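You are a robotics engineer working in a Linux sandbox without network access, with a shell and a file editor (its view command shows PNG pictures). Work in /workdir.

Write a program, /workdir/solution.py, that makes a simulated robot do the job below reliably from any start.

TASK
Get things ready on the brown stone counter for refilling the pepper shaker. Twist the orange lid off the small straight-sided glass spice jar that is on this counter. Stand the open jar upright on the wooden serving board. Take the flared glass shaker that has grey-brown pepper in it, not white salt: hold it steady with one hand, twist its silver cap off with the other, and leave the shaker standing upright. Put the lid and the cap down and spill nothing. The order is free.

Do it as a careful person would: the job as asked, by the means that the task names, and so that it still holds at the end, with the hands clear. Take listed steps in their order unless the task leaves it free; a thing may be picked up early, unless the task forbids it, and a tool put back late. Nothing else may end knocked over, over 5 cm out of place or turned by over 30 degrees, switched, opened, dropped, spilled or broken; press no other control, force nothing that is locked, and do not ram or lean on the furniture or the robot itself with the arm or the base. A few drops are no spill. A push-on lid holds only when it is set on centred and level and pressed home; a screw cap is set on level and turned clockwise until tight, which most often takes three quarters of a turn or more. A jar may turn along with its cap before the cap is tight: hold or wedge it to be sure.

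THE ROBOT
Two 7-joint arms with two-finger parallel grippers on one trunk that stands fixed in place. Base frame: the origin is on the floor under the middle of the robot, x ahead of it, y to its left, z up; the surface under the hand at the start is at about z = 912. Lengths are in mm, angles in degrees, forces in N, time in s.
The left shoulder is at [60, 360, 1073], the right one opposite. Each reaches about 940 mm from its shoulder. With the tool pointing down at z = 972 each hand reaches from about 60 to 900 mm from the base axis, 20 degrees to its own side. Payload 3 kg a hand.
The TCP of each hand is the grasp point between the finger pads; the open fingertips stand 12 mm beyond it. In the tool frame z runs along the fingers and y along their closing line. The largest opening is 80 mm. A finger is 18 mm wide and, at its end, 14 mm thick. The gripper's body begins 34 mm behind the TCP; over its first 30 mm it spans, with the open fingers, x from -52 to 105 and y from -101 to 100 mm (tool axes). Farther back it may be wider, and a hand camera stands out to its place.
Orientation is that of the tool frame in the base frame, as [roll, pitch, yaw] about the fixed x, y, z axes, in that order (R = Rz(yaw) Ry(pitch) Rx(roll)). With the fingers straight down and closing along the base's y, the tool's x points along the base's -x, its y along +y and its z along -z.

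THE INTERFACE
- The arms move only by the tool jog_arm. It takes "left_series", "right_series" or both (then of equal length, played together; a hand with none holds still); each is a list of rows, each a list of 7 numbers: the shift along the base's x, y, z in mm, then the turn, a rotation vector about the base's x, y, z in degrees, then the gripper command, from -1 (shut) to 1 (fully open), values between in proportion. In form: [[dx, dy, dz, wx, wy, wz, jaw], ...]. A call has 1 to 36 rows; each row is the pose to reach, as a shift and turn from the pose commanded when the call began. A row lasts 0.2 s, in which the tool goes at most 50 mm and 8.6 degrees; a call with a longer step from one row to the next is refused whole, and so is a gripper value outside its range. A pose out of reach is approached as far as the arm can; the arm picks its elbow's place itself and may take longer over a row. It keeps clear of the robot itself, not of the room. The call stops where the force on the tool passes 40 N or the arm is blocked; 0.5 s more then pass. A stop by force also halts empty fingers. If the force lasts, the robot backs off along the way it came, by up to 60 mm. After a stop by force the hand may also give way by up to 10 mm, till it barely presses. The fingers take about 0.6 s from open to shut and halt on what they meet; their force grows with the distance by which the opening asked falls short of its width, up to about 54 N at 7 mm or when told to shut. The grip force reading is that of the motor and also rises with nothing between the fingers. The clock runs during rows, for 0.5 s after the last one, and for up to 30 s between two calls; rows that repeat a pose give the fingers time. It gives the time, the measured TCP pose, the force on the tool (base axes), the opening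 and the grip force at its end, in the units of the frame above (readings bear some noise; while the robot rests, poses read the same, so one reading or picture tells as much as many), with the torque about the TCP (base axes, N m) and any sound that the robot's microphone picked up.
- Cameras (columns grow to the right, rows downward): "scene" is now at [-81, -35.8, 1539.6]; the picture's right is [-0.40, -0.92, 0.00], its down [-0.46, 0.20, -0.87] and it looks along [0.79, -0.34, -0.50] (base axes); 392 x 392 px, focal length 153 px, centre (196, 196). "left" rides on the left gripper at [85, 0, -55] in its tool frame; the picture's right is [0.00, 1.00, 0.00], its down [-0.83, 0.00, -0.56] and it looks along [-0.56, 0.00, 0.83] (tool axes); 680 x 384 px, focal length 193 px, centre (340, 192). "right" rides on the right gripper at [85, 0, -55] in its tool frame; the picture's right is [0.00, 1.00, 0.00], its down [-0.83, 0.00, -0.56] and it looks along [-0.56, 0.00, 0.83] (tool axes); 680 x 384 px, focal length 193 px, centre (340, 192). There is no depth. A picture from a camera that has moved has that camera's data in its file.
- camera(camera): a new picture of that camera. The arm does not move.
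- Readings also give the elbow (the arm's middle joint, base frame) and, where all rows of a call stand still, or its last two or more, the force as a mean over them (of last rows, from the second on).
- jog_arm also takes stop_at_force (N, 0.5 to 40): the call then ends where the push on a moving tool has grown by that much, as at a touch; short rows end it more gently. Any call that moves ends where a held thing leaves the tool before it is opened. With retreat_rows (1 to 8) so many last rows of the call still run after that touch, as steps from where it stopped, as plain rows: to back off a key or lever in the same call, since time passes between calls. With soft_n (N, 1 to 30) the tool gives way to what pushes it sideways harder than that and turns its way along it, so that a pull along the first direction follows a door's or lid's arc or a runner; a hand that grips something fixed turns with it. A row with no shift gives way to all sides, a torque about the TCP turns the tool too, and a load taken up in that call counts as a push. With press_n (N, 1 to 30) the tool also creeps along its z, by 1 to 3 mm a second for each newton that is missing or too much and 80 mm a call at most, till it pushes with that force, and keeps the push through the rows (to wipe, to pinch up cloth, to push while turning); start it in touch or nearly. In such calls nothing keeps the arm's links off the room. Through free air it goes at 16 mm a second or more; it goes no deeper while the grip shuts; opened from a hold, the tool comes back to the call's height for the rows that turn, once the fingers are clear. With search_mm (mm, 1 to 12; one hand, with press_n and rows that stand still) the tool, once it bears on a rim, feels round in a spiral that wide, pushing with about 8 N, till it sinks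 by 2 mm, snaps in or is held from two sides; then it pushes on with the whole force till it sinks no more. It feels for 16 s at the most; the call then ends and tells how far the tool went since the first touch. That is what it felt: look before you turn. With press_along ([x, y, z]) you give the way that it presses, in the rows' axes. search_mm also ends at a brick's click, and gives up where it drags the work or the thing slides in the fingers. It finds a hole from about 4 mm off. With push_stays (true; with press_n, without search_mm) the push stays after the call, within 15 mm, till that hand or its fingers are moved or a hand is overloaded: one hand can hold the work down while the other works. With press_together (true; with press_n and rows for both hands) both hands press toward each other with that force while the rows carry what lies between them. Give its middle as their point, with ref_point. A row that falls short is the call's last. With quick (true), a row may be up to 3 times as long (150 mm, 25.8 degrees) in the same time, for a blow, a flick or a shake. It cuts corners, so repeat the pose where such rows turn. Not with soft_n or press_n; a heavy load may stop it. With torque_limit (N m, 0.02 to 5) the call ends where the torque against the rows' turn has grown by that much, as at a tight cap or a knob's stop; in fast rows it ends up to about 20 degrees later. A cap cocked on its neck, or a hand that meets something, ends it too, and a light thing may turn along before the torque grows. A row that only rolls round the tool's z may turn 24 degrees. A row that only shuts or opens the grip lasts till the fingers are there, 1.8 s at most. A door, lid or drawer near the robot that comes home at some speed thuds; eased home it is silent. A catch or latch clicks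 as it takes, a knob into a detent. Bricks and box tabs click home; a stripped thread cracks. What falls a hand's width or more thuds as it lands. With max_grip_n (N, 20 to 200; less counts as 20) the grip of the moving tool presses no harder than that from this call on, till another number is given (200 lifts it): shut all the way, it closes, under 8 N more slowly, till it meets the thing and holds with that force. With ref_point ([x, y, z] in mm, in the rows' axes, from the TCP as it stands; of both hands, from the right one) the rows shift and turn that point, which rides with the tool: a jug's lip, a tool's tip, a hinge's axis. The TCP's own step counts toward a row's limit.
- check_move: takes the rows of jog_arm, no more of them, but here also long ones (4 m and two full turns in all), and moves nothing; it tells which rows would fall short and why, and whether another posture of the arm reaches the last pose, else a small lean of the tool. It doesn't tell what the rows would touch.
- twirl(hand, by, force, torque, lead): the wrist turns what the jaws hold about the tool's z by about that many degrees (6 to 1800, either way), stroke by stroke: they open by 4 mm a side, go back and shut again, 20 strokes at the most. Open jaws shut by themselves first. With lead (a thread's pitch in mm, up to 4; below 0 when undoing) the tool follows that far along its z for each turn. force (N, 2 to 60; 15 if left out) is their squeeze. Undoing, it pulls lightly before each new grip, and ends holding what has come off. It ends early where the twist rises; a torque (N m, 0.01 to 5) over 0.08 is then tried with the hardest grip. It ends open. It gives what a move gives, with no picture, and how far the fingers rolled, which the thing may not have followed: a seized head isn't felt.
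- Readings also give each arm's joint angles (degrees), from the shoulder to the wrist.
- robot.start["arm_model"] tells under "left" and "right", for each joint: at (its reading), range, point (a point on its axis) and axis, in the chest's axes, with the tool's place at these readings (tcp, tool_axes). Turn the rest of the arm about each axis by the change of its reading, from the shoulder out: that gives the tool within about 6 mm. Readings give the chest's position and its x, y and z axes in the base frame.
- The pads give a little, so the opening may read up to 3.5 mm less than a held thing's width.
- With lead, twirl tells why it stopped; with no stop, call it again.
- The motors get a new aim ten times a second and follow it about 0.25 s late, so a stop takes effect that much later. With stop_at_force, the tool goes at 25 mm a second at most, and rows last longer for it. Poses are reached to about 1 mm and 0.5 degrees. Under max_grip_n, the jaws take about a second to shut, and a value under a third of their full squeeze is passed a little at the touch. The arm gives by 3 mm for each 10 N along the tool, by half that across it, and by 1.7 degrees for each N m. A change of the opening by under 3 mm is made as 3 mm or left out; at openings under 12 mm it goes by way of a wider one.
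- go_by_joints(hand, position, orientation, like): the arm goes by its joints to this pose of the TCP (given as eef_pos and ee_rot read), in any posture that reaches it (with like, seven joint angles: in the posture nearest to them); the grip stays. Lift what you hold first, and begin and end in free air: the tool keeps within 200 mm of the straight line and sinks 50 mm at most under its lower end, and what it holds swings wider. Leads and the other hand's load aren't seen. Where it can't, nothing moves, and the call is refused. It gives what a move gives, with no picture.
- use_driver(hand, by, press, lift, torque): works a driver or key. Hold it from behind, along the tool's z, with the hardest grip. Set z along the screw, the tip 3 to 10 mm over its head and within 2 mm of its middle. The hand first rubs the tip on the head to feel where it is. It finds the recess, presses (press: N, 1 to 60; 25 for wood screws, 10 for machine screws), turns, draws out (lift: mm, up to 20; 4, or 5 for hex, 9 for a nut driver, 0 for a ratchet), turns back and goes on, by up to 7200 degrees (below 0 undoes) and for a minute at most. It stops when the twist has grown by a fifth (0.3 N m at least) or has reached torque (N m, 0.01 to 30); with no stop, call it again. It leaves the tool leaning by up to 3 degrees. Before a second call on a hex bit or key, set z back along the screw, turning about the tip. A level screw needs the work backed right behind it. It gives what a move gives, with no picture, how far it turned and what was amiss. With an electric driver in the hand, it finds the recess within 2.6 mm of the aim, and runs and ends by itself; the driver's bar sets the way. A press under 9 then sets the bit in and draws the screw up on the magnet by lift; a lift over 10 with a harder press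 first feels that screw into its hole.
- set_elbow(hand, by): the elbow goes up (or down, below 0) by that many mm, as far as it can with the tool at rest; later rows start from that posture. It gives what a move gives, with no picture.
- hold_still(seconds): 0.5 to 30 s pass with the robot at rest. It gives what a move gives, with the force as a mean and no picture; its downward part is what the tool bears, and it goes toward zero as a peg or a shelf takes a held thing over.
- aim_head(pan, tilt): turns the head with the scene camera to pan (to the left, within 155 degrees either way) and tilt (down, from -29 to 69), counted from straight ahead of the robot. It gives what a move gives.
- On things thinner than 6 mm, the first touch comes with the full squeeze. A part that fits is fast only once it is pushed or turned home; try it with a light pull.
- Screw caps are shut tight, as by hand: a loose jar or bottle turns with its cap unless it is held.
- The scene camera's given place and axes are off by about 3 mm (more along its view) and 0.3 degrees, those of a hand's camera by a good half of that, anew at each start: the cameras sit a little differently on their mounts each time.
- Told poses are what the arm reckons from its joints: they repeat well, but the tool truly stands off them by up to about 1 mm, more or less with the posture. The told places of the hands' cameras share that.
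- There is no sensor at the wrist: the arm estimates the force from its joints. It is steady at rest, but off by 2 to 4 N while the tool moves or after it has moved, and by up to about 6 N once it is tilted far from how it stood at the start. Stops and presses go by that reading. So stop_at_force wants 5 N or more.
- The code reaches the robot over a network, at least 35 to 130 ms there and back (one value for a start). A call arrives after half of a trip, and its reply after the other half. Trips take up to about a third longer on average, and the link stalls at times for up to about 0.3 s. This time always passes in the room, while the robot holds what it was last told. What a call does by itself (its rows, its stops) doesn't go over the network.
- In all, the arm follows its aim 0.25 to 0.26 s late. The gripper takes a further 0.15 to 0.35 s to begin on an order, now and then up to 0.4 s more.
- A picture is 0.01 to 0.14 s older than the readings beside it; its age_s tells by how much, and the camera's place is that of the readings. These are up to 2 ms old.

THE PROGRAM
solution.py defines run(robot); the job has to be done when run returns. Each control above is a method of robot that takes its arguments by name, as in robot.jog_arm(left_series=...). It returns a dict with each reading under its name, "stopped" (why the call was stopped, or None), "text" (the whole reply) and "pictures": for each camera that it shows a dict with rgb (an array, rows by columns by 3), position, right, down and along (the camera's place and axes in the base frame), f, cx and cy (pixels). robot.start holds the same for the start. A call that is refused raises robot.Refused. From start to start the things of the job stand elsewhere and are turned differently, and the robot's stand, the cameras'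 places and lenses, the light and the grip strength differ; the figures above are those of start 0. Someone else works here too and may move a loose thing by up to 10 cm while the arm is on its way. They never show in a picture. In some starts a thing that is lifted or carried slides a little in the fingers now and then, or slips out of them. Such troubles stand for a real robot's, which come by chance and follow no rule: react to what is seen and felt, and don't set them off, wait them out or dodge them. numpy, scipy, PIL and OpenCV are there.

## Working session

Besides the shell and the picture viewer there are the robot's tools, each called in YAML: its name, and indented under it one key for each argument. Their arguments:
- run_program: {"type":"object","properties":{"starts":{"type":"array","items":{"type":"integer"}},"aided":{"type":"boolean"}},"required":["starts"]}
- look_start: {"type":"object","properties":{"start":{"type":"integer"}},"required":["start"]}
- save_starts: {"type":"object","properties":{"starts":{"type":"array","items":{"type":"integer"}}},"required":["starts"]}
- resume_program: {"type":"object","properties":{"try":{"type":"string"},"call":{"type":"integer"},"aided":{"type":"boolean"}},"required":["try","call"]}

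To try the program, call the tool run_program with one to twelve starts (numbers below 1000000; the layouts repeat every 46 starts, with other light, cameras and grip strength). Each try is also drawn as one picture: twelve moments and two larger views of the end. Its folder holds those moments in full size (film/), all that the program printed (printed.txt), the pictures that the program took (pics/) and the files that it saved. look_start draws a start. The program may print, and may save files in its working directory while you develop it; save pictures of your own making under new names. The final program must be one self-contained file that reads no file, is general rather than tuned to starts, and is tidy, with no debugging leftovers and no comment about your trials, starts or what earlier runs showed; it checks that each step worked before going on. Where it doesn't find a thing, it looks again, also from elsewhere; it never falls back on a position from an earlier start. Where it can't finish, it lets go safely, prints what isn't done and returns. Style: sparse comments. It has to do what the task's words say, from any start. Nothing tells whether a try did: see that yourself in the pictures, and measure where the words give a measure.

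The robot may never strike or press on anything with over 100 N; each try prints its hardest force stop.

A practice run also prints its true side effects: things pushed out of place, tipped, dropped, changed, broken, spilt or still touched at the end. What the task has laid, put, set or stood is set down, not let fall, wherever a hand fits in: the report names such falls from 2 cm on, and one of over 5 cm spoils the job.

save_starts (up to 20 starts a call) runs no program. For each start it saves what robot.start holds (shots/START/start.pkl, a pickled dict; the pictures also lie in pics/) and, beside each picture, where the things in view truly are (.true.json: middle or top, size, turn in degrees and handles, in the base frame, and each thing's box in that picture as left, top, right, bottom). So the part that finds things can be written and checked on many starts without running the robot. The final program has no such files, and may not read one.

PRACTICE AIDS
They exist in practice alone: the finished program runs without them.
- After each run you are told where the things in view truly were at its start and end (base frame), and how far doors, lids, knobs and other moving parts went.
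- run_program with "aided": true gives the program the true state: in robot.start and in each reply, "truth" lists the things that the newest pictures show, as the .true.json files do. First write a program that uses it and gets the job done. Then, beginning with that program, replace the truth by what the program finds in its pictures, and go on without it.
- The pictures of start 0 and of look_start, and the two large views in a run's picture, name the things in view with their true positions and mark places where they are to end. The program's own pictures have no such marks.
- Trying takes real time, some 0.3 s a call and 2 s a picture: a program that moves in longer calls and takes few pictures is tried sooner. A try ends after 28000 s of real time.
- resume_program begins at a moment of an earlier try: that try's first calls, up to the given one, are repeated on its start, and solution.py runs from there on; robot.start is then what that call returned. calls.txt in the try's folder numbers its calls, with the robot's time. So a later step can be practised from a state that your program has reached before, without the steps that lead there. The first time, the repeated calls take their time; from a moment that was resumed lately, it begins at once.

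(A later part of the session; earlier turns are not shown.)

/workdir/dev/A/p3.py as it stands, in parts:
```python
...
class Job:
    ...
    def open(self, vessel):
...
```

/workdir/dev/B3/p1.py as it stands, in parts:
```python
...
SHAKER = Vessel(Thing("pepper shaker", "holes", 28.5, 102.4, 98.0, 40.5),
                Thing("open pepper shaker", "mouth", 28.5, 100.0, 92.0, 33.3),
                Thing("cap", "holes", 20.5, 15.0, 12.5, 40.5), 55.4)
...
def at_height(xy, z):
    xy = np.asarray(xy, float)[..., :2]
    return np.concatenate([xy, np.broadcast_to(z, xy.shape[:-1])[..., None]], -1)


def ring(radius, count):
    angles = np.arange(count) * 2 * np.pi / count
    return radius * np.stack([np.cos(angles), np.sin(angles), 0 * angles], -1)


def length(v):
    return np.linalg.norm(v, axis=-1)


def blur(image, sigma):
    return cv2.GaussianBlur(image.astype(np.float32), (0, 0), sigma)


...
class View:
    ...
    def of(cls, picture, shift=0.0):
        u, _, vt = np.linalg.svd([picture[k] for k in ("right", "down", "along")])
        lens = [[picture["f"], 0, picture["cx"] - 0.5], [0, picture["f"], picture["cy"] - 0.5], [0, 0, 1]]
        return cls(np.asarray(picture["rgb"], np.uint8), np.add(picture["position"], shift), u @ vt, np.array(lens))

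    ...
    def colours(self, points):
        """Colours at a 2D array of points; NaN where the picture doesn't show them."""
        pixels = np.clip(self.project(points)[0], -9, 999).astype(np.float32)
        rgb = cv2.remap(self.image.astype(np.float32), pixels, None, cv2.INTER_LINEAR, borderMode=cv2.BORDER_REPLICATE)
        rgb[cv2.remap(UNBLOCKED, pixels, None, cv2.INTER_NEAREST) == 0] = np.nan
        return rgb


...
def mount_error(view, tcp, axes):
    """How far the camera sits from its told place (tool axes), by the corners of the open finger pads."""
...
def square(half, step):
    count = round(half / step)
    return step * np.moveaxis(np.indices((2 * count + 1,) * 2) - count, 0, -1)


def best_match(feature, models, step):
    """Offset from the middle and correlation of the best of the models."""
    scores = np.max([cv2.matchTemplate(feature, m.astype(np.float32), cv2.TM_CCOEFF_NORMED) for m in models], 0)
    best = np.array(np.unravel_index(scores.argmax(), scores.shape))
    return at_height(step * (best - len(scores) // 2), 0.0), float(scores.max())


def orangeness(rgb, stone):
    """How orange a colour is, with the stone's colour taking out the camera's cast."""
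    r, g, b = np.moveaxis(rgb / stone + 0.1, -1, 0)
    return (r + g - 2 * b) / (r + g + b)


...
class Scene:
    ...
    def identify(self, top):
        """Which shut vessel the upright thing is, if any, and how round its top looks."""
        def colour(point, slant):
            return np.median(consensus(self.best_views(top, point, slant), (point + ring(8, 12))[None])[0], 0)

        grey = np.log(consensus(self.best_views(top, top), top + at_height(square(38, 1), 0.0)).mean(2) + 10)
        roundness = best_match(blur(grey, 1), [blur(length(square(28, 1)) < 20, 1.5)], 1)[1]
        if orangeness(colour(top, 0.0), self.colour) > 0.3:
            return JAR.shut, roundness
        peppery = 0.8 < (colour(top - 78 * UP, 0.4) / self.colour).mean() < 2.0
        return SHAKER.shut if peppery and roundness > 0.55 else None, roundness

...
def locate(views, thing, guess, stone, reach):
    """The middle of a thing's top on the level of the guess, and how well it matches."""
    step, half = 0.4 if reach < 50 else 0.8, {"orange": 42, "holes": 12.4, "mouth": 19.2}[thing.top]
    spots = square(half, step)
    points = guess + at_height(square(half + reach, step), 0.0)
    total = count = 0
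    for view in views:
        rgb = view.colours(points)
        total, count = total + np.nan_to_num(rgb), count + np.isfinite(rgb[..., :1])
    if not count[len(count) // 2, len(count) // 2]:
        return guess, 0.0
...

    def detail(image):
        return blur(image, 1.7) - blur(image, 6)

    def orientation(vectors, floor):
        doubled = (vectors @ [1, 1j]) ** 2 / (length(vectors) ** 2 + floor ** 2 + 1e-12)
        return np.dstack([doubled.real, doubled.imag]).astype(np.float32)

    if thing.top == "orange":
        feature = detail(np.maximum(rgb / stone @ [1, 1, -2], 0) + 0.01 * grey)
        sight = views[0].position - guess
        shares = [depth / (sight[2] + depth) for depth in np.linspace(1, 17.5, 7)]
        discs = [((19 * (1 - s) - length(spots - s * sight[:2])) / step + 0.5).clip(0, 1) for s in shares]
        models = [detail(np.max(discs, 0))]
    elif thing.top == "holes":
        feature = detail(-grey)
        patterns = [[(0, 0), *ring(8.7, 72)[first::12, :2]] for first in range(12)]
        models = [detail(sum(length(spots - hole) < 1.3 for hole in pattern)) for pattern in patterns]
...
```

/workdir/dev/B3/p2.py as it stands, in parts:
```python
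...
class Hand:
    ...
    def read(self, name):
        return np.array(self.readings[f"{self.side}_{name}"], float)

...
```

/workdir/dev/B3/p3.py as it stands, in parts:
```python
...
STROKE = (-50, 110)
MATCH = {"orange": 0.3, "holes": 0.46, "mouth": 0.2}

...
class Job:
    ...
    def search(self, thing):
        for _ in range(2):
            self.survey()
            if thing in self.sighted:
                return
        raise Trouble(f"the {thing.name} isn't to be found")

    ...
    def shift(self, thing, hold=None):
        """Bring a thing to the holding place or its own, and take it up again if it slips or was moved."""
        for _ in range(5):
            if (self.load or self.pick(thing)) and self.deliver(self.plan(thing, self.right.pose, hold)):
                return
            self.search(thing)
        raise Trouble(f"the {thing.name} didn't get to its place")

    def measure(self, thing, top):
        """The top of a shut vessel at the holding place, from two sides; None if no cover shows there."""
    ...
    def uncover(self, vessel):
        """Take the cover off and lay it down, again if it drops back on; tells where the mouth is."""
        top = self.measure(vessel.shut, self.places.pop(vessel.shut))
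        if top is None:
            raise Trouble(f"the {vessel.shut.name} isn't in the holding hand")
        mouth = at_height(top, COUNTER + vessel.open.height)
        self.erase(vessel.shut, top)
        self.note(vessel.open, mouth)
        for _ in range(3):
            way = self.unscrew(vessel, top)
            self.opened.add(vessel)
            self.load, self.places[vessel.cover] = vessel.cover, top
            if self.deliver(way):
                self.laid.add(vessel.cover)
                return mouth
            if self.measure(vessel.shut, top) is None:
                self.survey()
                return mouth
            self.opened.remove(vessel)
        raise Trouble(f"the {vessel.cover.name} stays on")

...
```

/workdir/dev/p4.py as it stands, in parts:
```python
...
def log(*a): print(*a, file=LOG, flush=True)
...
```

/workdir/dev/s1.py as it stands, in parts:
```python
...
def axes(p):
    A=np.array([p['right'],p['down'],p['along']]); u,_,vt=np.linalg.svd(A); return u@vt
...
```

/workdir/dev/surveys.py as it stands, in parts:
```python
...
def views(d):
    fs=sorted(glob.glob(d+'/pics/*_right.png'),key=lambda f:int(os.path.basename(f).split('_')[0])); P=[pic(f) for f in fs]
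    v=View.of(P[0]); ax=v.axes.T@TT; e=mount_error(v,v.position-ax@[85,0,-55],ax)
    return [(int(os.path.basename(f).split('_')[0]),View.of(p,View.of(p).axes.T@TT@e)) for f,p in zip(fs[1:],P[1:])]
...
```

```bash
cd /workdir; f() { sed -E 's/ swing [-0-9]+//; s/STOP stopped in row [0-9]+ \(right hand\): /STOP /; s/ \| w [0-9.]+//' | cut -c1-135; }; L=runs/030_start173/log.txt; n=$(grep -n "== shift pepper shaker" $L | cut -d: -f1); sed -n "$((n+1)),$((n+80))p" $L | grep -v -E "corner|choose|== survey" | f | head -72; echo ==== 172; L=runs/030_start172/log.txt; n=$(grep -n "^225 t" $L | cut -d: -f1); sed -n "$((n-8)),$((n+7))p" $L | f; echo === 174;  L=runs/030_start174/log.txt; n=$(grep -n "^278 t" $L | cut -d: -f1); sed -n "$((n-5)),$((n+4))p" $L | f
```

```text
== pick pepper shaker
   way [[536, -453, 1240, 0, -25], [590, -510, 1060, 0, -20], [586, -553, 1060, -30, 10]] room 27 0.0s
295 t 369.9 R [585.7, -552.4, 1060.0] yaw -30 w 80.2 g 0.0 F [0.0, -1.5, -0.4]  
296 t 371.1 R [585.8, -552.4, 1060.1] yaw -30 w 80.2 g 0.1 F [0.2, -1.5, -0.5]  
   locate (([ 584.8, -552.1, 1014.4]), 0.5511184930801392) pepper shaker moved 1.1 0.0s
298 t 372.4 R [584.6, -552.1, 1040.5] yaw -30 w 80.2 g 0.0 F [-0.3, -2.1, 1.3]  
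   locate (([ 584.4, -552.1, 1014.4]), 0.3694724440574646) pepper shaker moved 0.4 0.0s
== search pepper shaker
   way [[585, -552, 1060, -30, 10], [470, -150, 1087, 0, 10], [380, -40, 1230, 0, 0]] room 20 0.0s
   ELBOW 314 -> swing -43 [-84.0, -418.1, 1359.9] 
   ELBOW 321 -> swing -84 [-87.0, -398.0, 1361.9] 
   locate (([ 452.9, -278.2, 1012. ]), 0.4259195327758789) open spice jar moved 2.5 0.5s
   locate (([ 450.5, -279. , 1032. ]), 0.4632701277732849) open spice jar moved 0.0 0.5s
== pick pepper shaker
   way [[502, -470, 1240, 0, -25], [590, -510, 1060, 0, -20], [586, -553, 1060, -30, 10]] room 24 0.0s
370 t 435.1 R [585.7, -553.4, 1060.1] yaw -30 w 80.2 g 0.1 F [0.8, -0.5, 0.0]  
371 t 436.3 R [585.8, -553.3, 1060.0] yaw -30 w 80.2 g 0.0 F [0.7, -0.6, -0.1]  
   locate (([ 584.9, -552. , 1014.4]), 0.504116415977478) pepper shaker moved 1.7 0.0s
373 t 437.6 R [585.0, -551.8, 1040.3] yaw -30 w 80.2 g 0.0 F [-0.1, -0.7, 0.3]  
   locate (([ 584.9, -552. , 1014.4]), 0.4228399693965912) pepper shaker moved 0.0 0.0s
== search pepper shaker
   way [[585, -552, 1060, -30, 10], [450, -110, 1087, 0, 10], [397, -57, 1230, 0, 0]] room 18 0.0s
   ELBOW 389 -> swing -66 [-68.1, -431.8, 1365.1] 
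   ELBOW 396 -> swing -50 [-62.1, -366.8, 1375.8] 
   locate (([ 448.1, -280.6, 1012. ]), 0.41102495789527893) open spice jar moved 2.9 0.4s
   locate (([ 450.5, -279. , 1032. ]), 0.5085903406143188) open spice jar moved 0.0 0.4s
== pick pepper shaker
   way [[520, -462, 1240, 0, -25], [590, -510, 1060, 0, -20], [585, -552, 1060, -30, 10]] room 26 0.0s
445 t 502.0 R [584.9, -553.0, 1059.8] yaw -30 w 80.2 g 0.2 F [0.8, -1.0, -0.7]  
446 t 503.2 R [585.0, -552.9, 1059.9] yaw -30 w 80.2 g 0.0 F [0.9, -1.0, -0.7]  
   locate (([ 585.1, -551.9, 1014.4]), 0.5349836945533752) pepper shaker moved 0.6 0.0s
448 t 504.5 R [584.4, -552.4, 1040.3] yaw -30 w 80.2 g 0.0 F [-1.2, -2.2, 0.1]  
   locate (([ 584.7, -551.9, 1014.4]), 0.44001007080078125) pepper shaker moved 0.4 0.0s
== search pepper shaker
   way [[585, -552, 1060, -30, 10], [470, -130, 1087, 0, 10], [414, -74, 1230, 0, 0]] room 17 0.0s
   ELBOW 470 -> swing -53 [-44.0, -375.1, 1382.2] 
   locate (([ 448.1, -280.6, 1012. ]), 0.46323391795158386) open spice jar moved 2.9 0.4s
   locate (([ 449.7, -279. , 1032. ]), 0.4940716326236725) open spice jar moved 0.8 0.4s
== pick pepper shaker
   way [[536, -453, 1240, 0, -25], [590, -510, 1060, 0, -20], [586, -554, 1060, -30, 0]] room 28 0.0s
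519 t 567.1 R [586.1, -553.8, 1059.3] yaw -30 w 80.2 g 0.1 F [-0.9, -1.5, -0.8]  
520 t 568.3 R [586.1, -553.7, 1059.5] yaw -30 w 80.2 g 0.1 F [-0.9, -1.4, -0.8]  
   locate (([ 585.3, -551.7, 1014.4]), 0.7653926014900208) pepper shaker moved 2.5 0.0s
522 t 569.5 R [584.5, -551.8, 1040.5] yaw -30 w 80.2 g 0.1 F [0.6, -0.8, 0.9]  
   locate (([ 584.9, -552.1, 1014.4]), 0.7492561340332031) pepper shaker moved 0.6 0.0s
524 t 570.4 R [584.5, -551.6, 1032.6] yaw -30 w 80.2 g 0.0 F [1.0, -1.0, 0.6]  
525 t 572.0 R [584.2, -553.0, 1010.4] yaw -30 w 80.2 g 0.0 F [1.4, -0.5, 1.5]  
526 t 574.0 R [584.7, -552.2, 1010.2] yaw -30 w 40.7 g 57.2 F [1.2, -0.1, 0.4]  
   way [[585, -552, 1017, -30, 0], [594, -478, 1017, -30, 0], [582, -478, 1017, -75, 0], [414, -478, 1017, -75, 0], [378, -430, 1017, -
== carry
527 t 575.9 R [584.4, -551.9, 1016.2] yaw -30 w 40.7 g 56.8 F [0.3, 0.6, -2.2]  
528 t 579.5 R [593.7, -477.6, 1016.9] yaw -30 w 40.7 g 57.4 F [-0.2, -1.0, -2.0]  
529 t 582.9 R [581.7, -477.7, 1017.0] yaw -75 w 40.7 g 57.3 F [1.8, -1.1, -2.1]  
530 t 586.9 R [498.3, -477.8, 1017.1] yaw -75 w 40.7 g 56.8 F [0.6, -3.2, -0.8]  
531 t 590.8 R [413.5, -478.1, 1016.8] yaw -75 w 40.7 g 57.3 F [-0.3, -2.9, -1.0]  
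532 t 593.8 R [378.3, -430.1, 1016.8] yaw -75 w 40.7 g 57.1 F [-0.6, -1.1, -1.9]  
533 t 597.4 R [371.8, -375.8, 1016.9] yaw -45 w 40.7 g 56.8 F [1.6, -2.1, -2.1]  
534 t 601.0 R [366.5, -322.0, 1017.0] yaw -15 w 40.7 g 57.3 F [0.1, -2.9, -1.3]  
535 t 602.4 R [362.9, -305.0, 1016.7] yaw -15 w 40.7 g 57.2 F [-0.4, -1.5, -0.8]  
== set_down
536 t 604.9 R [362.7, -305.0, 1010.2] yaw -15 w 40.7 g 56.6 F [0.5, -2.2, 3.0] STOP the force on the tool changed by as much as was ask
537 t 606.5 R [362.7, -305.0, 1010.2] yaw -15 w 60.8 g 0.1 F [0.4, -2.4, 3.0]  
538 t 608.2 R [362.5, -304.9, 1042.5] yaw -15 w 60.8 g 0.1 F [-0.2, -1.0, -0.3]  
539 t 609.6 R [362.5, -304.9, 1042.5] yaw -15 w 79.8 g 0.0 F [-0.3, -1.0, -0.2]  
   locate (([ 363.1, -304.6, 1014.4]), 0.8034367561340332) pepper shaker moved 0.6 0.0s
== steady
541 t 613.7 R [363.2, -305.1, 1060.0] yaw 50 w 79.8 g 0.0 F [-0.6, -1.5, -0.8]  
   ELBOW 542 -> swing -79 [-80.9, -465.9, 1347.9] 
543 t 615.8 R [363.1, -305.2, 1044.8] yaw 50 w 79.8 g 0.1 F [-0.2, -2.4, 0.0]  
   locate (([ 363.5, -303.4, 1014.4]), 0.7270885109901428) pepper shaker moved 1.3 0.0s
==== 172
218 t 294.6 R [629.8, -465.8, 1017.2] yaw -30 w 40.3 g 53.0 F [-1.1, -0.7, -1.9]  
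219 t 298.6 R [576.4, -406.0, 1017.2] yaw -26 w 40.3 g 52.2 F [0.8, -0.3, -2.6]  
220 t 302.5 R [522.1, -345.8, 1016.8] yaw -22 w 40.3 g 52.2 F [-1.0, 2.3, -1.1]  
221 t 306.4 R [467.7, -285.3, 1017.0] yaw -19 w 40.3 g 52.4 F [-1.0, -0.8, -1.5]  
222 t 310.4 R [413.9, -225.7, 1016.7] yaw -15 w 40.3 g 52.2 F [-0.5, 0.9, -1.6]  
223 t 311.5 R [414.3, -213.7, 1016.6] yaw -15 w 40.3 g 52.5 F [-1.6, 1.5, -1.6]  
224 t 312.5 R [419.1, -210.2, 1016.8] yaw -15 w 40.3 g 52.8 F [-2.6, 1.3, -1.4]  
== set_down
225 t 315.1 R [419.2, -209.9, 1010.3] yaw -15 w 40.3 g 52.7 F [-1.3, 2.3, 1.0] STOP the force on the tool changed by as much as was ask
226 t 316.3 R [419.1, -210.1, 1010.3] yaw -15 w 60.4 g 0.1 F [-1.1, 2.4, 0.9]  
227 t 318.0 R [419.3, -210.2, 1041.9] yaw -15 w 60.4 g 0.1 F [-1.3, 0.2, -2.9]  
228 t 319.6 R [419.3, -210.2, 1041.9] yaw -15 w 80.2 g 0.1 F [-1.3, 0.1, -2.9]  
   locate (([ 419.2, -210.3, 1014.4]), 0.43279919028282166) pepper shaker moved 0.4 0.0s
== search pepper shaker
== survey
   ELBOW 242 -> swing -83 [-40.1, -456.9, 1368.0] 
=== 174
== carry
274 t 441.1 R [413.8, -161.9, 1010.9] yaw 0 w 34.2 g 44.9 F [0.1, 2.7, 1.3]  
275 t 442.9 R [413.8, -166.2, 1035.5] yaw 0 w 34.2 g 44.5 F [0.2, 1.2, -1.6]  
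276 t 446.9 R [413.4, -249.9, 1035.5] yaw 0 w 33.8 g 44.9 F [0.0, 3.5, 1.0]  
277 t 450.8 R [413.8, -334.2, 1035.5] yaw 0 w 33.8 g 44.9 F [1.1, 2.1, 0.9]  
278 t 453.6 R [425.3, -366.7, 1016.3] yaw 0 w 33.8 g 44.9 F [1.5, 2.3, 4.0] STOP the force on the tool changed by as much as was asked;
== set_down
279 t 454.7 R [424.8, -366.2, 1016.1] yaw 0 w 33.8 g 45.4 F [0.2, 4.0, 3.2] STOP the force on the tool changed by as much as was asked;
280 t 455.9 R [423.8, -365.9, 1016.2] yaw 0 w 53.6 g 0.1 F [-1.2, 3.7, 2.4]  
281 t 457.4 R [424.2, -365.5, 1040.2] yaw 0 w 53.6 g 0.1 F [1.0, 3.4, -0.1]  
```

```bash
cd /workdir; ls runs/030_start173/pics | head -3; ls runs/030_start173/pics | wc -l; grep -n camera runs/030_start173/calls.txt | wc -l; cat > dev/holes.py <<'E'
# gather all close-up 'holes' pictures of given runs: (run, call, file, logged point, score)
import re, glob, json, sys, os, numpy as np
from PIL import Image
sys.path.insert(0, '/workdir/dev')
def pictures(run):
    cams = [int(l.split()[0]) for l in open(run + '/calls.txt') if 'camera' in l and l[0].isdigit()]
    files = sorted(glob.glob(run + '/pics/*_right.png'), key=lambda f: int(os.path.basename(f).split('_')[0]))
    return cams, files
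def load(f):
    j = json.load(open(f.replace('.png', '.json'))); j['rgb'] = np.array(Image.open(f).convert('RGB')); return j
if __name__ == '__main__':
    for r in sys.argv[1:]:
        c, f = pictures(r); print(len(c), len(f), c[:4], [os.path.basename(x) for x in f[:5]]); print(json.load(open(f[5].replace('.png', '.json'))))
E
python dev/holes.py runs/030_start173
```

```text
000_left.json
000_left.png
000_right.json
516
255
255 256 [8, 10, 12, 14] ['000_right.png', '011_right.png', '013_right.png', '015_right.png', '017_right.png']
{'position': [295.0, -231.9, 1285.0], 'right': [-0.0005, 1.0, 0.0023], 'down': [0.8265, -0.0009, 0.5629], 'along': [0.5629, 0.0022, -0.8265], 'f': 193.4, 'cx': 340.0, 'cy': 192.0, 'age_s': 0.022}
```

```bash
cd /workdir; cat > dev/holes2.py <<'E'
import re, glob, json, sys, os, pickle, numpy as np
sys.path.insert(0, '/workdir/dev')
from holes import load
from p1 import *
C = np.array([[0, 1, 0], [-0.8272, 0, -0.5619], [-0.5619, 0, 0.8272]])
out = []
for run in sorted(glob.glob('/workdir/runs/02[4-9]_*') + glob.glob('/workdir/runs/03*_*')):
    if not os.path.exists(run + '/log.txt'): continue
    v0 = View.of(load(run + '/pics/000_right.png')); T = v0.axes.T @ C
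    mount = mount_error(v0, v0.position - T @ [85, 0, -55], T)
    n = 0; last = None
    for l in open(run + '/log.txt'):
        m = re.match(r'(\d+) t |\s+ELBOW (\d+)', l)
        if m: n = int(m.group(1) or m.group(2)); continue
        m = re.match(r'\s+locate \(\(\[(.*?)\]\), ([-\d.e]+)\) (.*) moved ([\d.]+) 0.[01]s', l)
        if m and n != last:
            last = n
            f = run + '/pics/%03d_right.png' % (n + 4)
            if not os.path.exists(f): continue
            v = View.of(load(f)); v.position = v.position + v.axes.T @ C @ mount
            p = np.array([float(x) for x in m.group(1).split(',')])
            out.append(dict(run=os.path.basename(run), n=n, file=f, pos=v.position, point=p, score=float(m.group(2)), name=m.group(3)))
pickle.dump(out, open('/tmp/closeups.pkl', 'wb'))
from collections import Counter
print(Counter(o['name'] for o in out))
for name in ('pepper shaker', 'cap', 'spice jar', 'lid'):
    s = np.sort([o['score'] for o in out if o['name'] == name]); print(name, s[:14].round(2), 'median', np.median(s).round(2))
H = sorted([o for o in out if o['name'] in ('pepper shaker', 'cap')], key=lambda o: o['score'])
tiles = []
for o in H[:16] + H[len(H) // 2:][:8]:
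    v = View.of(load(o['file'])); v.position = o['pos']
    t = np.nan_to_num(v.colours(o['point'] + at_height(square(28, 0.35), 0.0))).astype(np.uint8).copy()
    cv2.putText(t, '%s %d %.2f' % (o['run'].replace('_start', ' '), o['n'], o['score']), (2, 12), 0, 0.4, (255, 255, 0), 1); tiles.append(t)
from PIL import Image
Image.fromarray(np.vstack([np.hstack(tiles[k:k + 8]) for k in (0, 8, 16)])).save('/tmp/holes.png')
E
python dev/holes2.py
```

```text
Counter({'pepper shaker': 166, 'spice jar': 115, 'cap': 17, 'lid': 8, 'open spice jar': 8, 'open pepper shaker': 5})
pepper shaker [0.32 0.32 0.37 0.42 0.49 0.5  0.55 0.6  0.62 0.68 0.69 0.69 0.7  0.7 ] median 0.78
cap [0.39 0.66 0.7  0.72 0.73 0.73 0.73 0.74 0.75 0.78 0.79 0.8  0.8  0.81] median 0.75
spice jar [0.09 0.64 0.66 0.66 0.72 0.73 0.74 0.74 0.75 0.76 0.76 0.77 0.77 0.8 ] median 0.86
lid [0.09 0.8  0.8  0.82 0.84 0.84 0.84 0.86] median 0.83
```

View /tmp/holes.png

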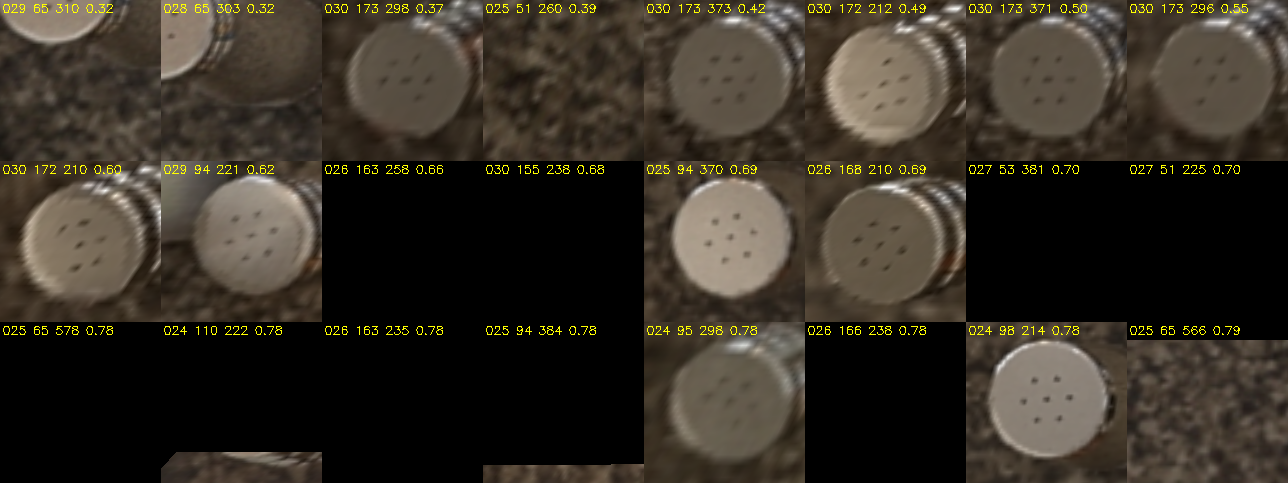

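```bash
cd /workdir; python - <<'E'
s=open('dev/holes2.py').read()
s=s.replace("from holes import load","from holes import load, pictures").replace("    n = 0; last = None","    n = 0; last = None; cams, files = pictures(run); F = dict(zip(cams, files[1:]))\n    if len(files) != len(cams) + 1: print('skip', run, len(cams), len(files)); continue")
s=s.replace("            f = run + '/pics/%03d_right.png' % (n + 4)\n            if not os.path.exists(f): continue","            f = F.get(n + 1)\n            if not f: continue")
open('dev/holes2.py','w').write(s)
E
python dev/holes2.py; cat > dev/holes3.py <<'E'
import pickle, sys, numpy as np
sys.path.insert(0, '/workdir/dev')
from holes import load
from p1 import *
O = pickle.load(open('/tmp/closeups.pkl', 'rb'))
step = 0.4
def plan(v, guess, half):
    rgb = v.colours(guess + at_height(square(half + 14, step), 0.0)); bad = np.isnan(rgb[..., 0])
    if bad[len(bad) // 2, len(bad) // 2]: return None
    nearest = tuple(ndimage.distance_transform_edt(bad, return_distances=False, return_indices=True))
    return np.log(rgb[nearest].mean(2) + 10)
PAT = [[(0, 0), *ring(8.7, 72)[first::12, :2]] for first in range(12)]
def variant(half, s1, s2, stretch, clip=None):
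    spots = square(half, step)
    def f(v, guess):
        grey = plan(v, guess, half)
        if grey is None: return None
        detail = lambda im: blur(im, s1) - blur(im, s2)
        sight = v.position - guess; u = sight[:2] / (length(sight[:2]) + 1e-9); k = (1 - (sight[2] / length(sight)) ** stretch)
        def hole(d): return length(d - k * (d @ u)[..., None] * u) < 1.3
        models = [detail(sum(hole(spots - h) for h in p)) for p in PAT]
        feat = detail(-grey)
        if clip is not None: feat = feat.clip(-clip, None)
        off, sc = best_match(feat, models, step)
        return length(off), sc
    return f
V = {'now': variant(12.4, 1.7, 6, 0), 'half11': variant(11.2, 1.7, 6, 0), 'stretch.5': variant(12.4, 1.7, 6, .5), 'half11+st': variant(11.2, 1.7, 6, .5), 'h11 st1': variant(11.2, 1.7, 6, 1), 'h11 s2.2': variant(11.2, 2.2, 6, 0), 'h11 s2.2 st': variant(11.2, 2.2, 6, .5)}
R = {k: ([], [], []) for k in V}
rng = np.random.default_rng(0)
for o in O:
    v = View.of(load(o['file'])); v.position = o['pos']
    true = o['name'] in ('pepper shaker', 'cap') and not (o['score'] < .4 and o['run'][-2:] in ('65', '51'))
    a = rng.uniform(0, 7); far = o['point'] + rng.uniform(40, 80) * np.array([np.cos(a), np.sin(a), 0])
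    for k, f in V.items():
        r = f(v, o['point'])
        if r: R[k][0 if true else 1 if 'open' in o['name'] or o['name'] in ('pepper shaker', 'cap') else 2].append(r)
        r = f(v, far)
        if r: R[k][2].append(r)
for k, (P, M, N) in R.items():
    P, M, N = map(np.array, (P, M, N)); A = np.vstack([M, N])
    print('%-12s pos n%d' % (k, len(P)), np.sort(P[:, 1])[:5].round(2), 'maxoff %.1f' % P[:, 0].max(), '| mouths', np.sort(M[:, 1])[-2:].round(2), 'neg', len(N), np.sort(N[:, 1])[-4:].round(2), 'neg within 3mm', np.sort(A[A[:, 0] < 3, 1])[-3:].round(2))
E
python dev/holes3.py
```

```text
Counter({'spice jar': 462, 'pepper shaker': 446, 'cap': 68, 'lid': 67})
pepper shaker [0.27 0.29 0.29 0.29 0.31 0.31 0.32 0.32 0.32 0.37 0.42 0.43 0.44 0.49] median 0.78
cap [0.32 0.37 0.39 0.61 0.66 0.66 0.68 0.69 0.69 0.69 0.7  0.7  0.71 0.71] median 0.76
spice jar [0.07 0.09 0.09 0.09 0.09 0.1  0.1  0.12 0.12 0.13 0.36 0.41 0.55 0.58] median 0.86
lid [0.03 0.05 0.06 0.09 0.67 0.69 0.71 0.74 0.78 0.78 0.78 0.79 0.8  0.8 ] median 0.83
now          pos n509 [0.28 0.29 0.3  0.3  0.32] maxoff 14.2 | mouths [0.36 0.39] neg 1401 [0.41 0.41 0.42 0.44] neg within 3mm [0.37 0.39 0.4 ]
half11       pos n509 [0.3  0.33 0.33 0.34 0.34] maxoff 14.2 | mouths [0.39 0.41] neg 1401 [0.44 0.44 0.45 0.48] neg within 3mm [0.38 0.41 0.41]
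stretch.5    pos n509 [0.29 0.29 0.31 0.32 0.32] maxoff 14.2 | mouths [0.38 0.4 ] neg 1401 [0.44 0.44 0.44 0.45] neg within 3mm [0.39 0.4  0.42]
half11+st    pos n509 [0.31 0.32 0.34 0.35 0.36] maxoff 14.2 | mouths [0.41 0.42] neg 1401 [0.47 0.47 0.48 0.48] neg within 3mm [0.4  0.42 0.43]
h11 st1      pos n509 [0.33 0.33 0.36 0.36 0.37] maxoff 14.2 | mouths [0.41 0.45] neg 1401 [0.49 0.49 0.5  0.54] neg within 3mm [0.43 0.43 0.45]
h11 s2.2     pos n509 [0.32 0.35 0.35 0.36 0.37] maxoff 14.2 | mouths [0.43 0.43] neg 1401 [0.48 0.49 0.49 0.52] neg within 3mm [0.43 0.44 0.46]
h11 s2.2 st  pos n509 [0.33 0.34 0.37 0.37 0.38] maxoff 14.2 | mouths [0.44 0.45] neg 1401 [0.5  0.51 0.51 0.52] neg within 3mm [0.44 0.46 0.48]
```

```bash
cd /workdir; cat > dev/holes4.py <<'E'
import pickle, sys, numpy as np
sys.path.insert(0, '/workdir/dev')
from holes import load
from p1 import *
O = pickle.load(open('/tmp/closeups.pkl', 'rb'))
step = 0.4
def plan(v, guess, half):
    rgb = v.colours(guess + at_height(square(half + 14, step), 0.0)); bad = np.isnan(rgb[..., 0])
    if bad[len(bad) // 2, len(bad) // 2]: return None
    nearest = tuple(ndimage.distance_transform_edt(bad, return_distances=False, return_indices=True))
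    return np.log(rgb[nearest].mean(2) + 10)
def orientation(vectors, floor):
    doubled = (vectors @ [1, 1j]) ** 2 / (length(vectors) ** 2 + floor ** 2 + 1e-12)
    return np.dstack([doubled.real, doubled.imag]).astype(np.float32)
def matches(feature, models):
    s = np.max([cv2.matchTemplate(feature, m.astype(np.float32), cv2.TM_CCOEFF_NORMED) for m in models], 0); c = (len(s) - 71) // 2
    return s[c:c + 71, c:c + 71]
detail = lambda im: blur(im, 1.7) - blur(im, 6)
sp = square(12.4, step); M = [detail(sum(length(sp - h) < 1.3 for h in [(0, 0), *ring(8.7, 72)[first::12, :2]])) for first in range(12)]
big = square(24, step)
def f(v, guess):
    grey = plan(v, guess, 24)
    if grey is None: return None
    H = matches(detail(-grey), M); slopes = np.dstack(np.gradient(blur(grey, 0.6 / step)))
    R = matches(orientation(slopes, 2 * np.median(length(slopes))), [orientation(big, 0) * np.exp(-((length(big) - 20.3) / 1.8) ** 2)[..., None]])
    k = np.unravel_index(H.argmax(), H.shape); S = (H + R) / 2; j = np.unravel_index(S.argmax(), S.shape)
    return H[k], R[k], S[j], step * length(np.subtract(k, j)), step * length(np.subtract(j, 35))
rng = np.random.default_rng(0); P, N, Mo = [], [], []
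for o in O:
    v = View.of(load(o['file'])); v.position = o['pos']
    a = rng.uniform(0, 7); far = o['point'] + rng.uniform(40, 80) * np.array([np.cos(a), np.sin(a), 0])
    r = f(v, far)
    if r: N.append(r)
    r = f(v, o['point'])
    if r and o['name'] in ('pepper shaker', 'cap'): P.append((*r, o['run'], o['n'], o['name']))
    elif r: Mo.append(r)
P.sort(key=lambda r: r[2]); N = np.array(N); Mo = np.array(Mo)
for r in P[:22]: print(np.round(r[:5], 2), r[5:])
A = np.array([r[:5] for r in P[14:]]); print('median', np.median(A, 0).round(2), 'shift max', A[:, 3].max())
print('neg', np.sort(N[:, 2])[-6:].round(2), 'jar tops', np.sort(Mo[:, 2])[-4:].round(2))
E
python dev/holes4.py
```

```text
[ 0.32 -0.    0.16  0.    0.89] ('028_start65', 303, 'pepper shaker')
[ 0.29 -0.04  0.16 10.1   8.44] ('027_start55', 251, 'pepper shaker')
[ 0.28 -0.06  0.16 17.62 11.89] ('025_start55', 262, 'pepper shaker')
[ 0.37 -0.06  0.16  9.12  8.25] ('025_start55', 259, 'cap')
[0.32 0.01 0.17 0.4  0.89] ('025_start65', 480, 'pepper shaker')
[ 0.36 -0.07  0.17 24.16 16.24] ('029_start65', 310, 'pepper shaker')
[ 3.00e-01 -1.00e-02  1.70e-01  1.72e+01  8.09e+00] ('025_start94', 420, 'pepper shaker')
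[0.32 0.05 0.18 0.4  1.7 ] ('025_start67', 491, 'pepper shaker')
[ 0.3   0.04  0.19 11.65 10.56] ('027_start67', 401, 'pepper shaker')
[ 0.33  0.03  0.19 19.08  9.73] ('028_start65', 420, 'pepper shaker')
[ 0.34  0.06  0.2   0.   14.15] ('025_start67', 488, 'cap')
[0.39 0.   0.2  8.5  8.32] ('025_start51', 260, 'cap')
[0.39 0.47 0.44 0.4  0.89] ('030_start173', 298, 'pepper shaker')
[0.43 0.47 0.46 0.4  0.89] ('030_start173', 373, 'pepper shaker')
[0.45 0.5  0.47 0.   0.89] ('030_start173', 448, 'pepper shaker')
[0.44 0.52 0.48 0.4  1.26] ('030_start172', 228, 'pepper shaker')
[0.49 0.48 0.49 0.4  1.2 ] ('030_start172', 212, 'pepper shaker')
[0.8  0.23 0.51 0.   1.6 ] ('026_start166', 220, 'pepper shaker')
[0.51 0.52 0.52 0.4  0.89] ('030_start173', 371, 'pepper shaker')
[0.66 0.39 0.53 0.   1.26] ('028_start66', 305, 'pepper shaker')
[0.71 0.35 0.53 0.4  1.26] ('030_start152', 207, 'pepper shaker')
[0.68 0.4  0.54 0.   1.44] ('026_start170', 211, 'pepper shaker')
median [0.79 0.46 0.62 0.   1.13] shift max 0.5656854249492381
neg [0.24 0.25 0.25 0.26 0.26 0.31] jar tops [0.28 0.28 0.3  0.32]
```

```bash
cd /workdir/dev; python - <<'E'
s=open('p1.py').read()
a=s.index("def best_match(feature, models, step):"); b=s.index("def orangeness(")
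s=s[:a]+'''def likeness(feature, models):
    """The correlation with the best of the models, at each place."""
    return np.max([cv2.matchTemplate(feature, m.astype(np.float32), cv2.TM_CCOEFF_NORMED) for m in models], 0)


'''+s[b:]
s=s.replace("roundness = best_match(blur(grey, 1), [blur(length(square(28, 1)) < 20, 1.5)], 1)[1]","roundness = likeness(blur(grey, 1), [blur(length(square(28, 1)) < 20, 1.5)]).max()")
s=s.replace('"holes": 12.4, "mouth": 19.2}','"holes": 24, "mouth": 19.2}')
a=s.index('    if thing.top == "orange":\n        feature')
s=s[:a]+'''    def rim(radius):
        slopes = np.dstack(np.gradient(blur(grey, 0.6 / step)))
        model = orientation(spots, 0) * np.exp(-((length(spots) - radius) / 1.8) ** 2)[..., None]
        return likeness(orientation(slopes, 2 * np.median(length(slopes))), [model])

    if thing.top == "orange":
        feature = detail(np.maximum(rgb / stone @ [1, 1, -2], 0) + 0.01 * grey)
        sight = views[0].position - guess
        shares = [depth / (sight[2] + depth) for depth in np.linspace(1, 17.5, 7)]
        discs = [((19 * (1 - s) - length(spots - s * sight[:2])) / step + 0.5).clip(0, 1) for s in shares]
        scores = likeness(feature, [detail(np.max(discs, 0))])
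    elif thing.top == "holes":
        inner = (slice(round(11.6 / step), -round(11.6 / step)),) * 2
        patterns = [[(0, 0), *ring(8.7, 72)[first::12, :2]] for first in range(12)]
        models = [detail(sum(length(spots[inner] - hole) < 1.3 for hole in pattern)) for pattern in patterns]
        scores = (likeness(detail(-grey)[inner], models) + rim(20.3)) / 2
    else:
        scores = rim(15.6)
    best = np.array(np.unravel_index(scores.argmax(), scores.shape))
    return guess + at_height(step * (best - len(scores) // 2), 0.0), float(scores.max())
'''
open('p1.py','w').write(s)
s=open('p3.py').read()
s=s.replace('"holes": 0.46','"holes": 0.35')
open('p3.py','w').write(s)
E
grep -n best_match p1.py p2.py p3.py; cd ..; python - <<'E'
import pickle, sys, numpy as np
sys.path.insert(0, '/workdir/dev')
from holes import load
from p1 import *
O = pickle.load(open('/tmp/closeups.pkl', 'rb')); S=[]
import importlib.util as u
sp=u.spec_from_file_location('old','/workdir/dev/B3/p1.py'); old=u.module_from_spec(sp); sp.loader.exec_module(old)
for o in O:
    if o['name'] not in ('pepper shaker','cap'): continue
    v = View.of(load(o['file'])); v.position = o['pos']
    p,s=locate([v],SHAKER.shut,o['point'],np.ones(3),14); q,_=old.locate([v],old.SHAKER.shut,o['point'],np.ones(3),14)
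    S.append((s,length(p-q)))
S=np.array(S); print(np.sort(S[:,0])[:20].round(2)); print('shift vs holes alone', np.percentile(S[S[:,0]>.35,1],[50,90,99,100]).round(2))
E
```

```text
[0.16 0.16 0.16 0.16 0.17 0.17 0.17 0.18 0.19 0.19 0.2  0.2  0.44 0.46
 0.47 0.48 0.49 0.51 0.52 0.53]
shift vs holes alone [0.   0.4  0.57 0.57]
```

```bash
cd /workdir/dev; python - <<'E'
s=open('p3.py').read()
s=s.replace('''                return
            self.search(thing)
''','''                return
            print(f"Setback: the {thing.name} was missed or slipped on the way")
            self.search(thing)
''')
s=s.replace('''                return mouth
            if self.measure(vessel.shut, top) is None:
''','''                return mouth
            print(f"Setback: the {vessel.cover.name} slipped on the way")
            if self.measure(vessel.shut, top) is None:
''')
open('p3.py','w').write(s)
E
cat > near.py <<'E'
import re, sys, glob, numpy as np
GR = {'spice jar': 992, 'open spice jar': 1006, 'pepper shaker': 1010, 'open pepper shaker': 1004}
for run in sorted(glob.glob('/workdir/runs/%s_*' % sys.argv[1])):
    T = open(run + '/log.txt').read(); S = {}
    for sc, name, mv, t in re.findall(r'locate \(\(\[.*?\]\), ([-\d.e]+)\) (.*) moved ([\d.]+) ([\d.]+)s', T):
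        if 'open' not in name: S.setdefault('holes' if name in ('cap', 'pepper shaker') else 'orange', []).append((float(sc), float(mv)))
    rooms = [int(r) for r in re.findall(r'room (-?\d+)', T)]
    slides = []; thing = None; lines = T.split('\n')
    for k, l in enumerate(lines):
        m = re.match(r'== (shift|unscrew)\s*(.*)', l)
        if m: thing = m.group(2) or 'cover'
        if l.startswith('== set_down'):
            m = re.match(r'\d+ t \S+ R \[.*?, .*?, (.*?)\].* w ([\d.]+) g', lines[k + 1])
            if m:
                d = float(m.group(1)) - GR.get(thing, 926.5)
                if float(m.group(2)) < 10: slides.append(thing + ' OUT')
                elif abs(d) > 3: slides.append('%s %+.0f' % (thing, d))
    print(run.split('_start')[1], 'surveys', T.count('== survey'), 'trouble', T.count('TROUBLE'), 'unseen', T.count('UNSEEN'), 'heard', T.count('heard'),
          {k: '%.2f/%.0fmm' % (min(v)[0], max(x[1] for x in v)) for k, v in S.items()}, 'room', min(rooms), slides)
E
python near.py 026; python near.py 030; cat p1.py p2.py p3.py p4.py > ../solution.py; cd ..; python -c "import solution"; rm -f log.txt
```

```text
161 surveys 3 trouble 0 unseen 0 heard 0 {'orange': '0.84/4mm', 'holes': '0.71/3mm'} room 10 []
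162 surveys 3 trouble 0 unseen 0 heard 0 {'orange': '0.81/3mm', 'holes': '0.71/3mm'} room 10 []
163 surveys 3 trouble 0 unseen 0 heard 0 {'orange': '0.85/3mm', 'holes': '0.66/2mm'} room 10 []
165 surveys 3 trouble 0 unseen 0 heard 0 {'holes': '0.76/2mm', 'orange': '0.85/3mm'} room 10 ['open pepper shaker +6', 'open spice jar +8']
166 surveys 3 trouble 0 unseen 0 heard 0 {'orange': '0.83/3mm', 'holes': '0.77/4mm'} room 10 ['cover +4']
167 surveys 3 trouble 0 unseen 0 heard 0 {'orange': '0.82/2mm', 'holes': '0.75/2mm'} room 10 []
168 surveys 3 trouble 0 unseen 0 heard 0 {'orange': '0.81/3mm', 'holes': '0.69/2mm'} room 10 ['cover -3']
169 surveys 3 trouble 0 unseen 0 heard 0 {'orange': '0.83/2mm', 'holes': '0.61/4mm'} room 10 []
170 surveys 3 trouble 0 unseen 0 heard 0 {'orange': '0.80/3mm', 'holes': '0.67/4mm'} room 10 ['open spice jar +8']
176 surveys 3 trouble 0 unseen 0 heard 0 {'orange': '0.84/5mm', 'holes': '0.79/3mm'} room 10 []
179 surveys 3 trouble 0 unseen 0 heard 0 {'orange': '0.77/4mm', 'holes': '0.74/3mm'} room 10 ['open spice jar +7']
182 surveys 3 trouble 0 unseen 0 heard 0 {'orange': '0.84/3mm', 'holes': '0.76/4mm'} room 10 ['open pepper shaker +8']
141 surveys 3 trouble 0 unseen 0 heard 0 {'orange': '0.79/2mm', 'holes': '0.68/3mm'} room 10 []
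149 surveys 3 trouble 0 unseen 0 heard 0 {'orange': '0.83/2mm', 'holes': '0.78/4mm'} room 10 []
150 surveys 3 trouble 0 unseen 0 heard 0 {'orange': '0.81/3mm', 'holes': '0.64/4mm'} room 10 []
152 surveys 3 trouble 0 unseen 0 heard 0 {'orange': '0.83/3mm', 'holes': '0.69/2mm'} room 10 []
154 surveys 3 trouble 0 unseen 0 heard 0 {'holes': '0.76/2mm', 'orange': '0.84/3mm'} room 9 []
155 surveys 3 trouble 0 unseen 0 heard 0 {'orange': '0.82/3mm', 'holes': '0.68/3mm'} room 10 []
160 surveys 3 trouble 0 unseen 0 heard 0 {'orange': '0.84/2mm', 'holes': '0.76/5mm'} room 10 []
171 surveys 3 trouble 0 unseen 0 heard 0 {'orange': '0.77/4mm', 'holes': '0.77/4mm'} room 10 []
172 surveys 4 trouble 0 unseen 0 heard 0 {'orange': '0.79/4mm', 'holes': '0.43/4mm'} room 10 ['cover +6', 'open pepper shaker +4']
173 surveys 7 trouble 0 unseen 0 heard 0 {'orange': '0.77/2mm', 'holes': '0.37/2mm'} room 10 ['spice jar +7', 'open pepper shaker +8']
174 surveys 4 trouble 0 unseen 0 heard 0 {'orange': '0.80/5mm', 'holes': '0.76/3mm'} room 10 ['open spice jar +8', 'open pepper shaker +12']
178 surveys 3 trouble 0 unseen 0 heard 0 {'orange': '0.81/4mm', 'holes': '0.71/3mm'} room 10 []
```

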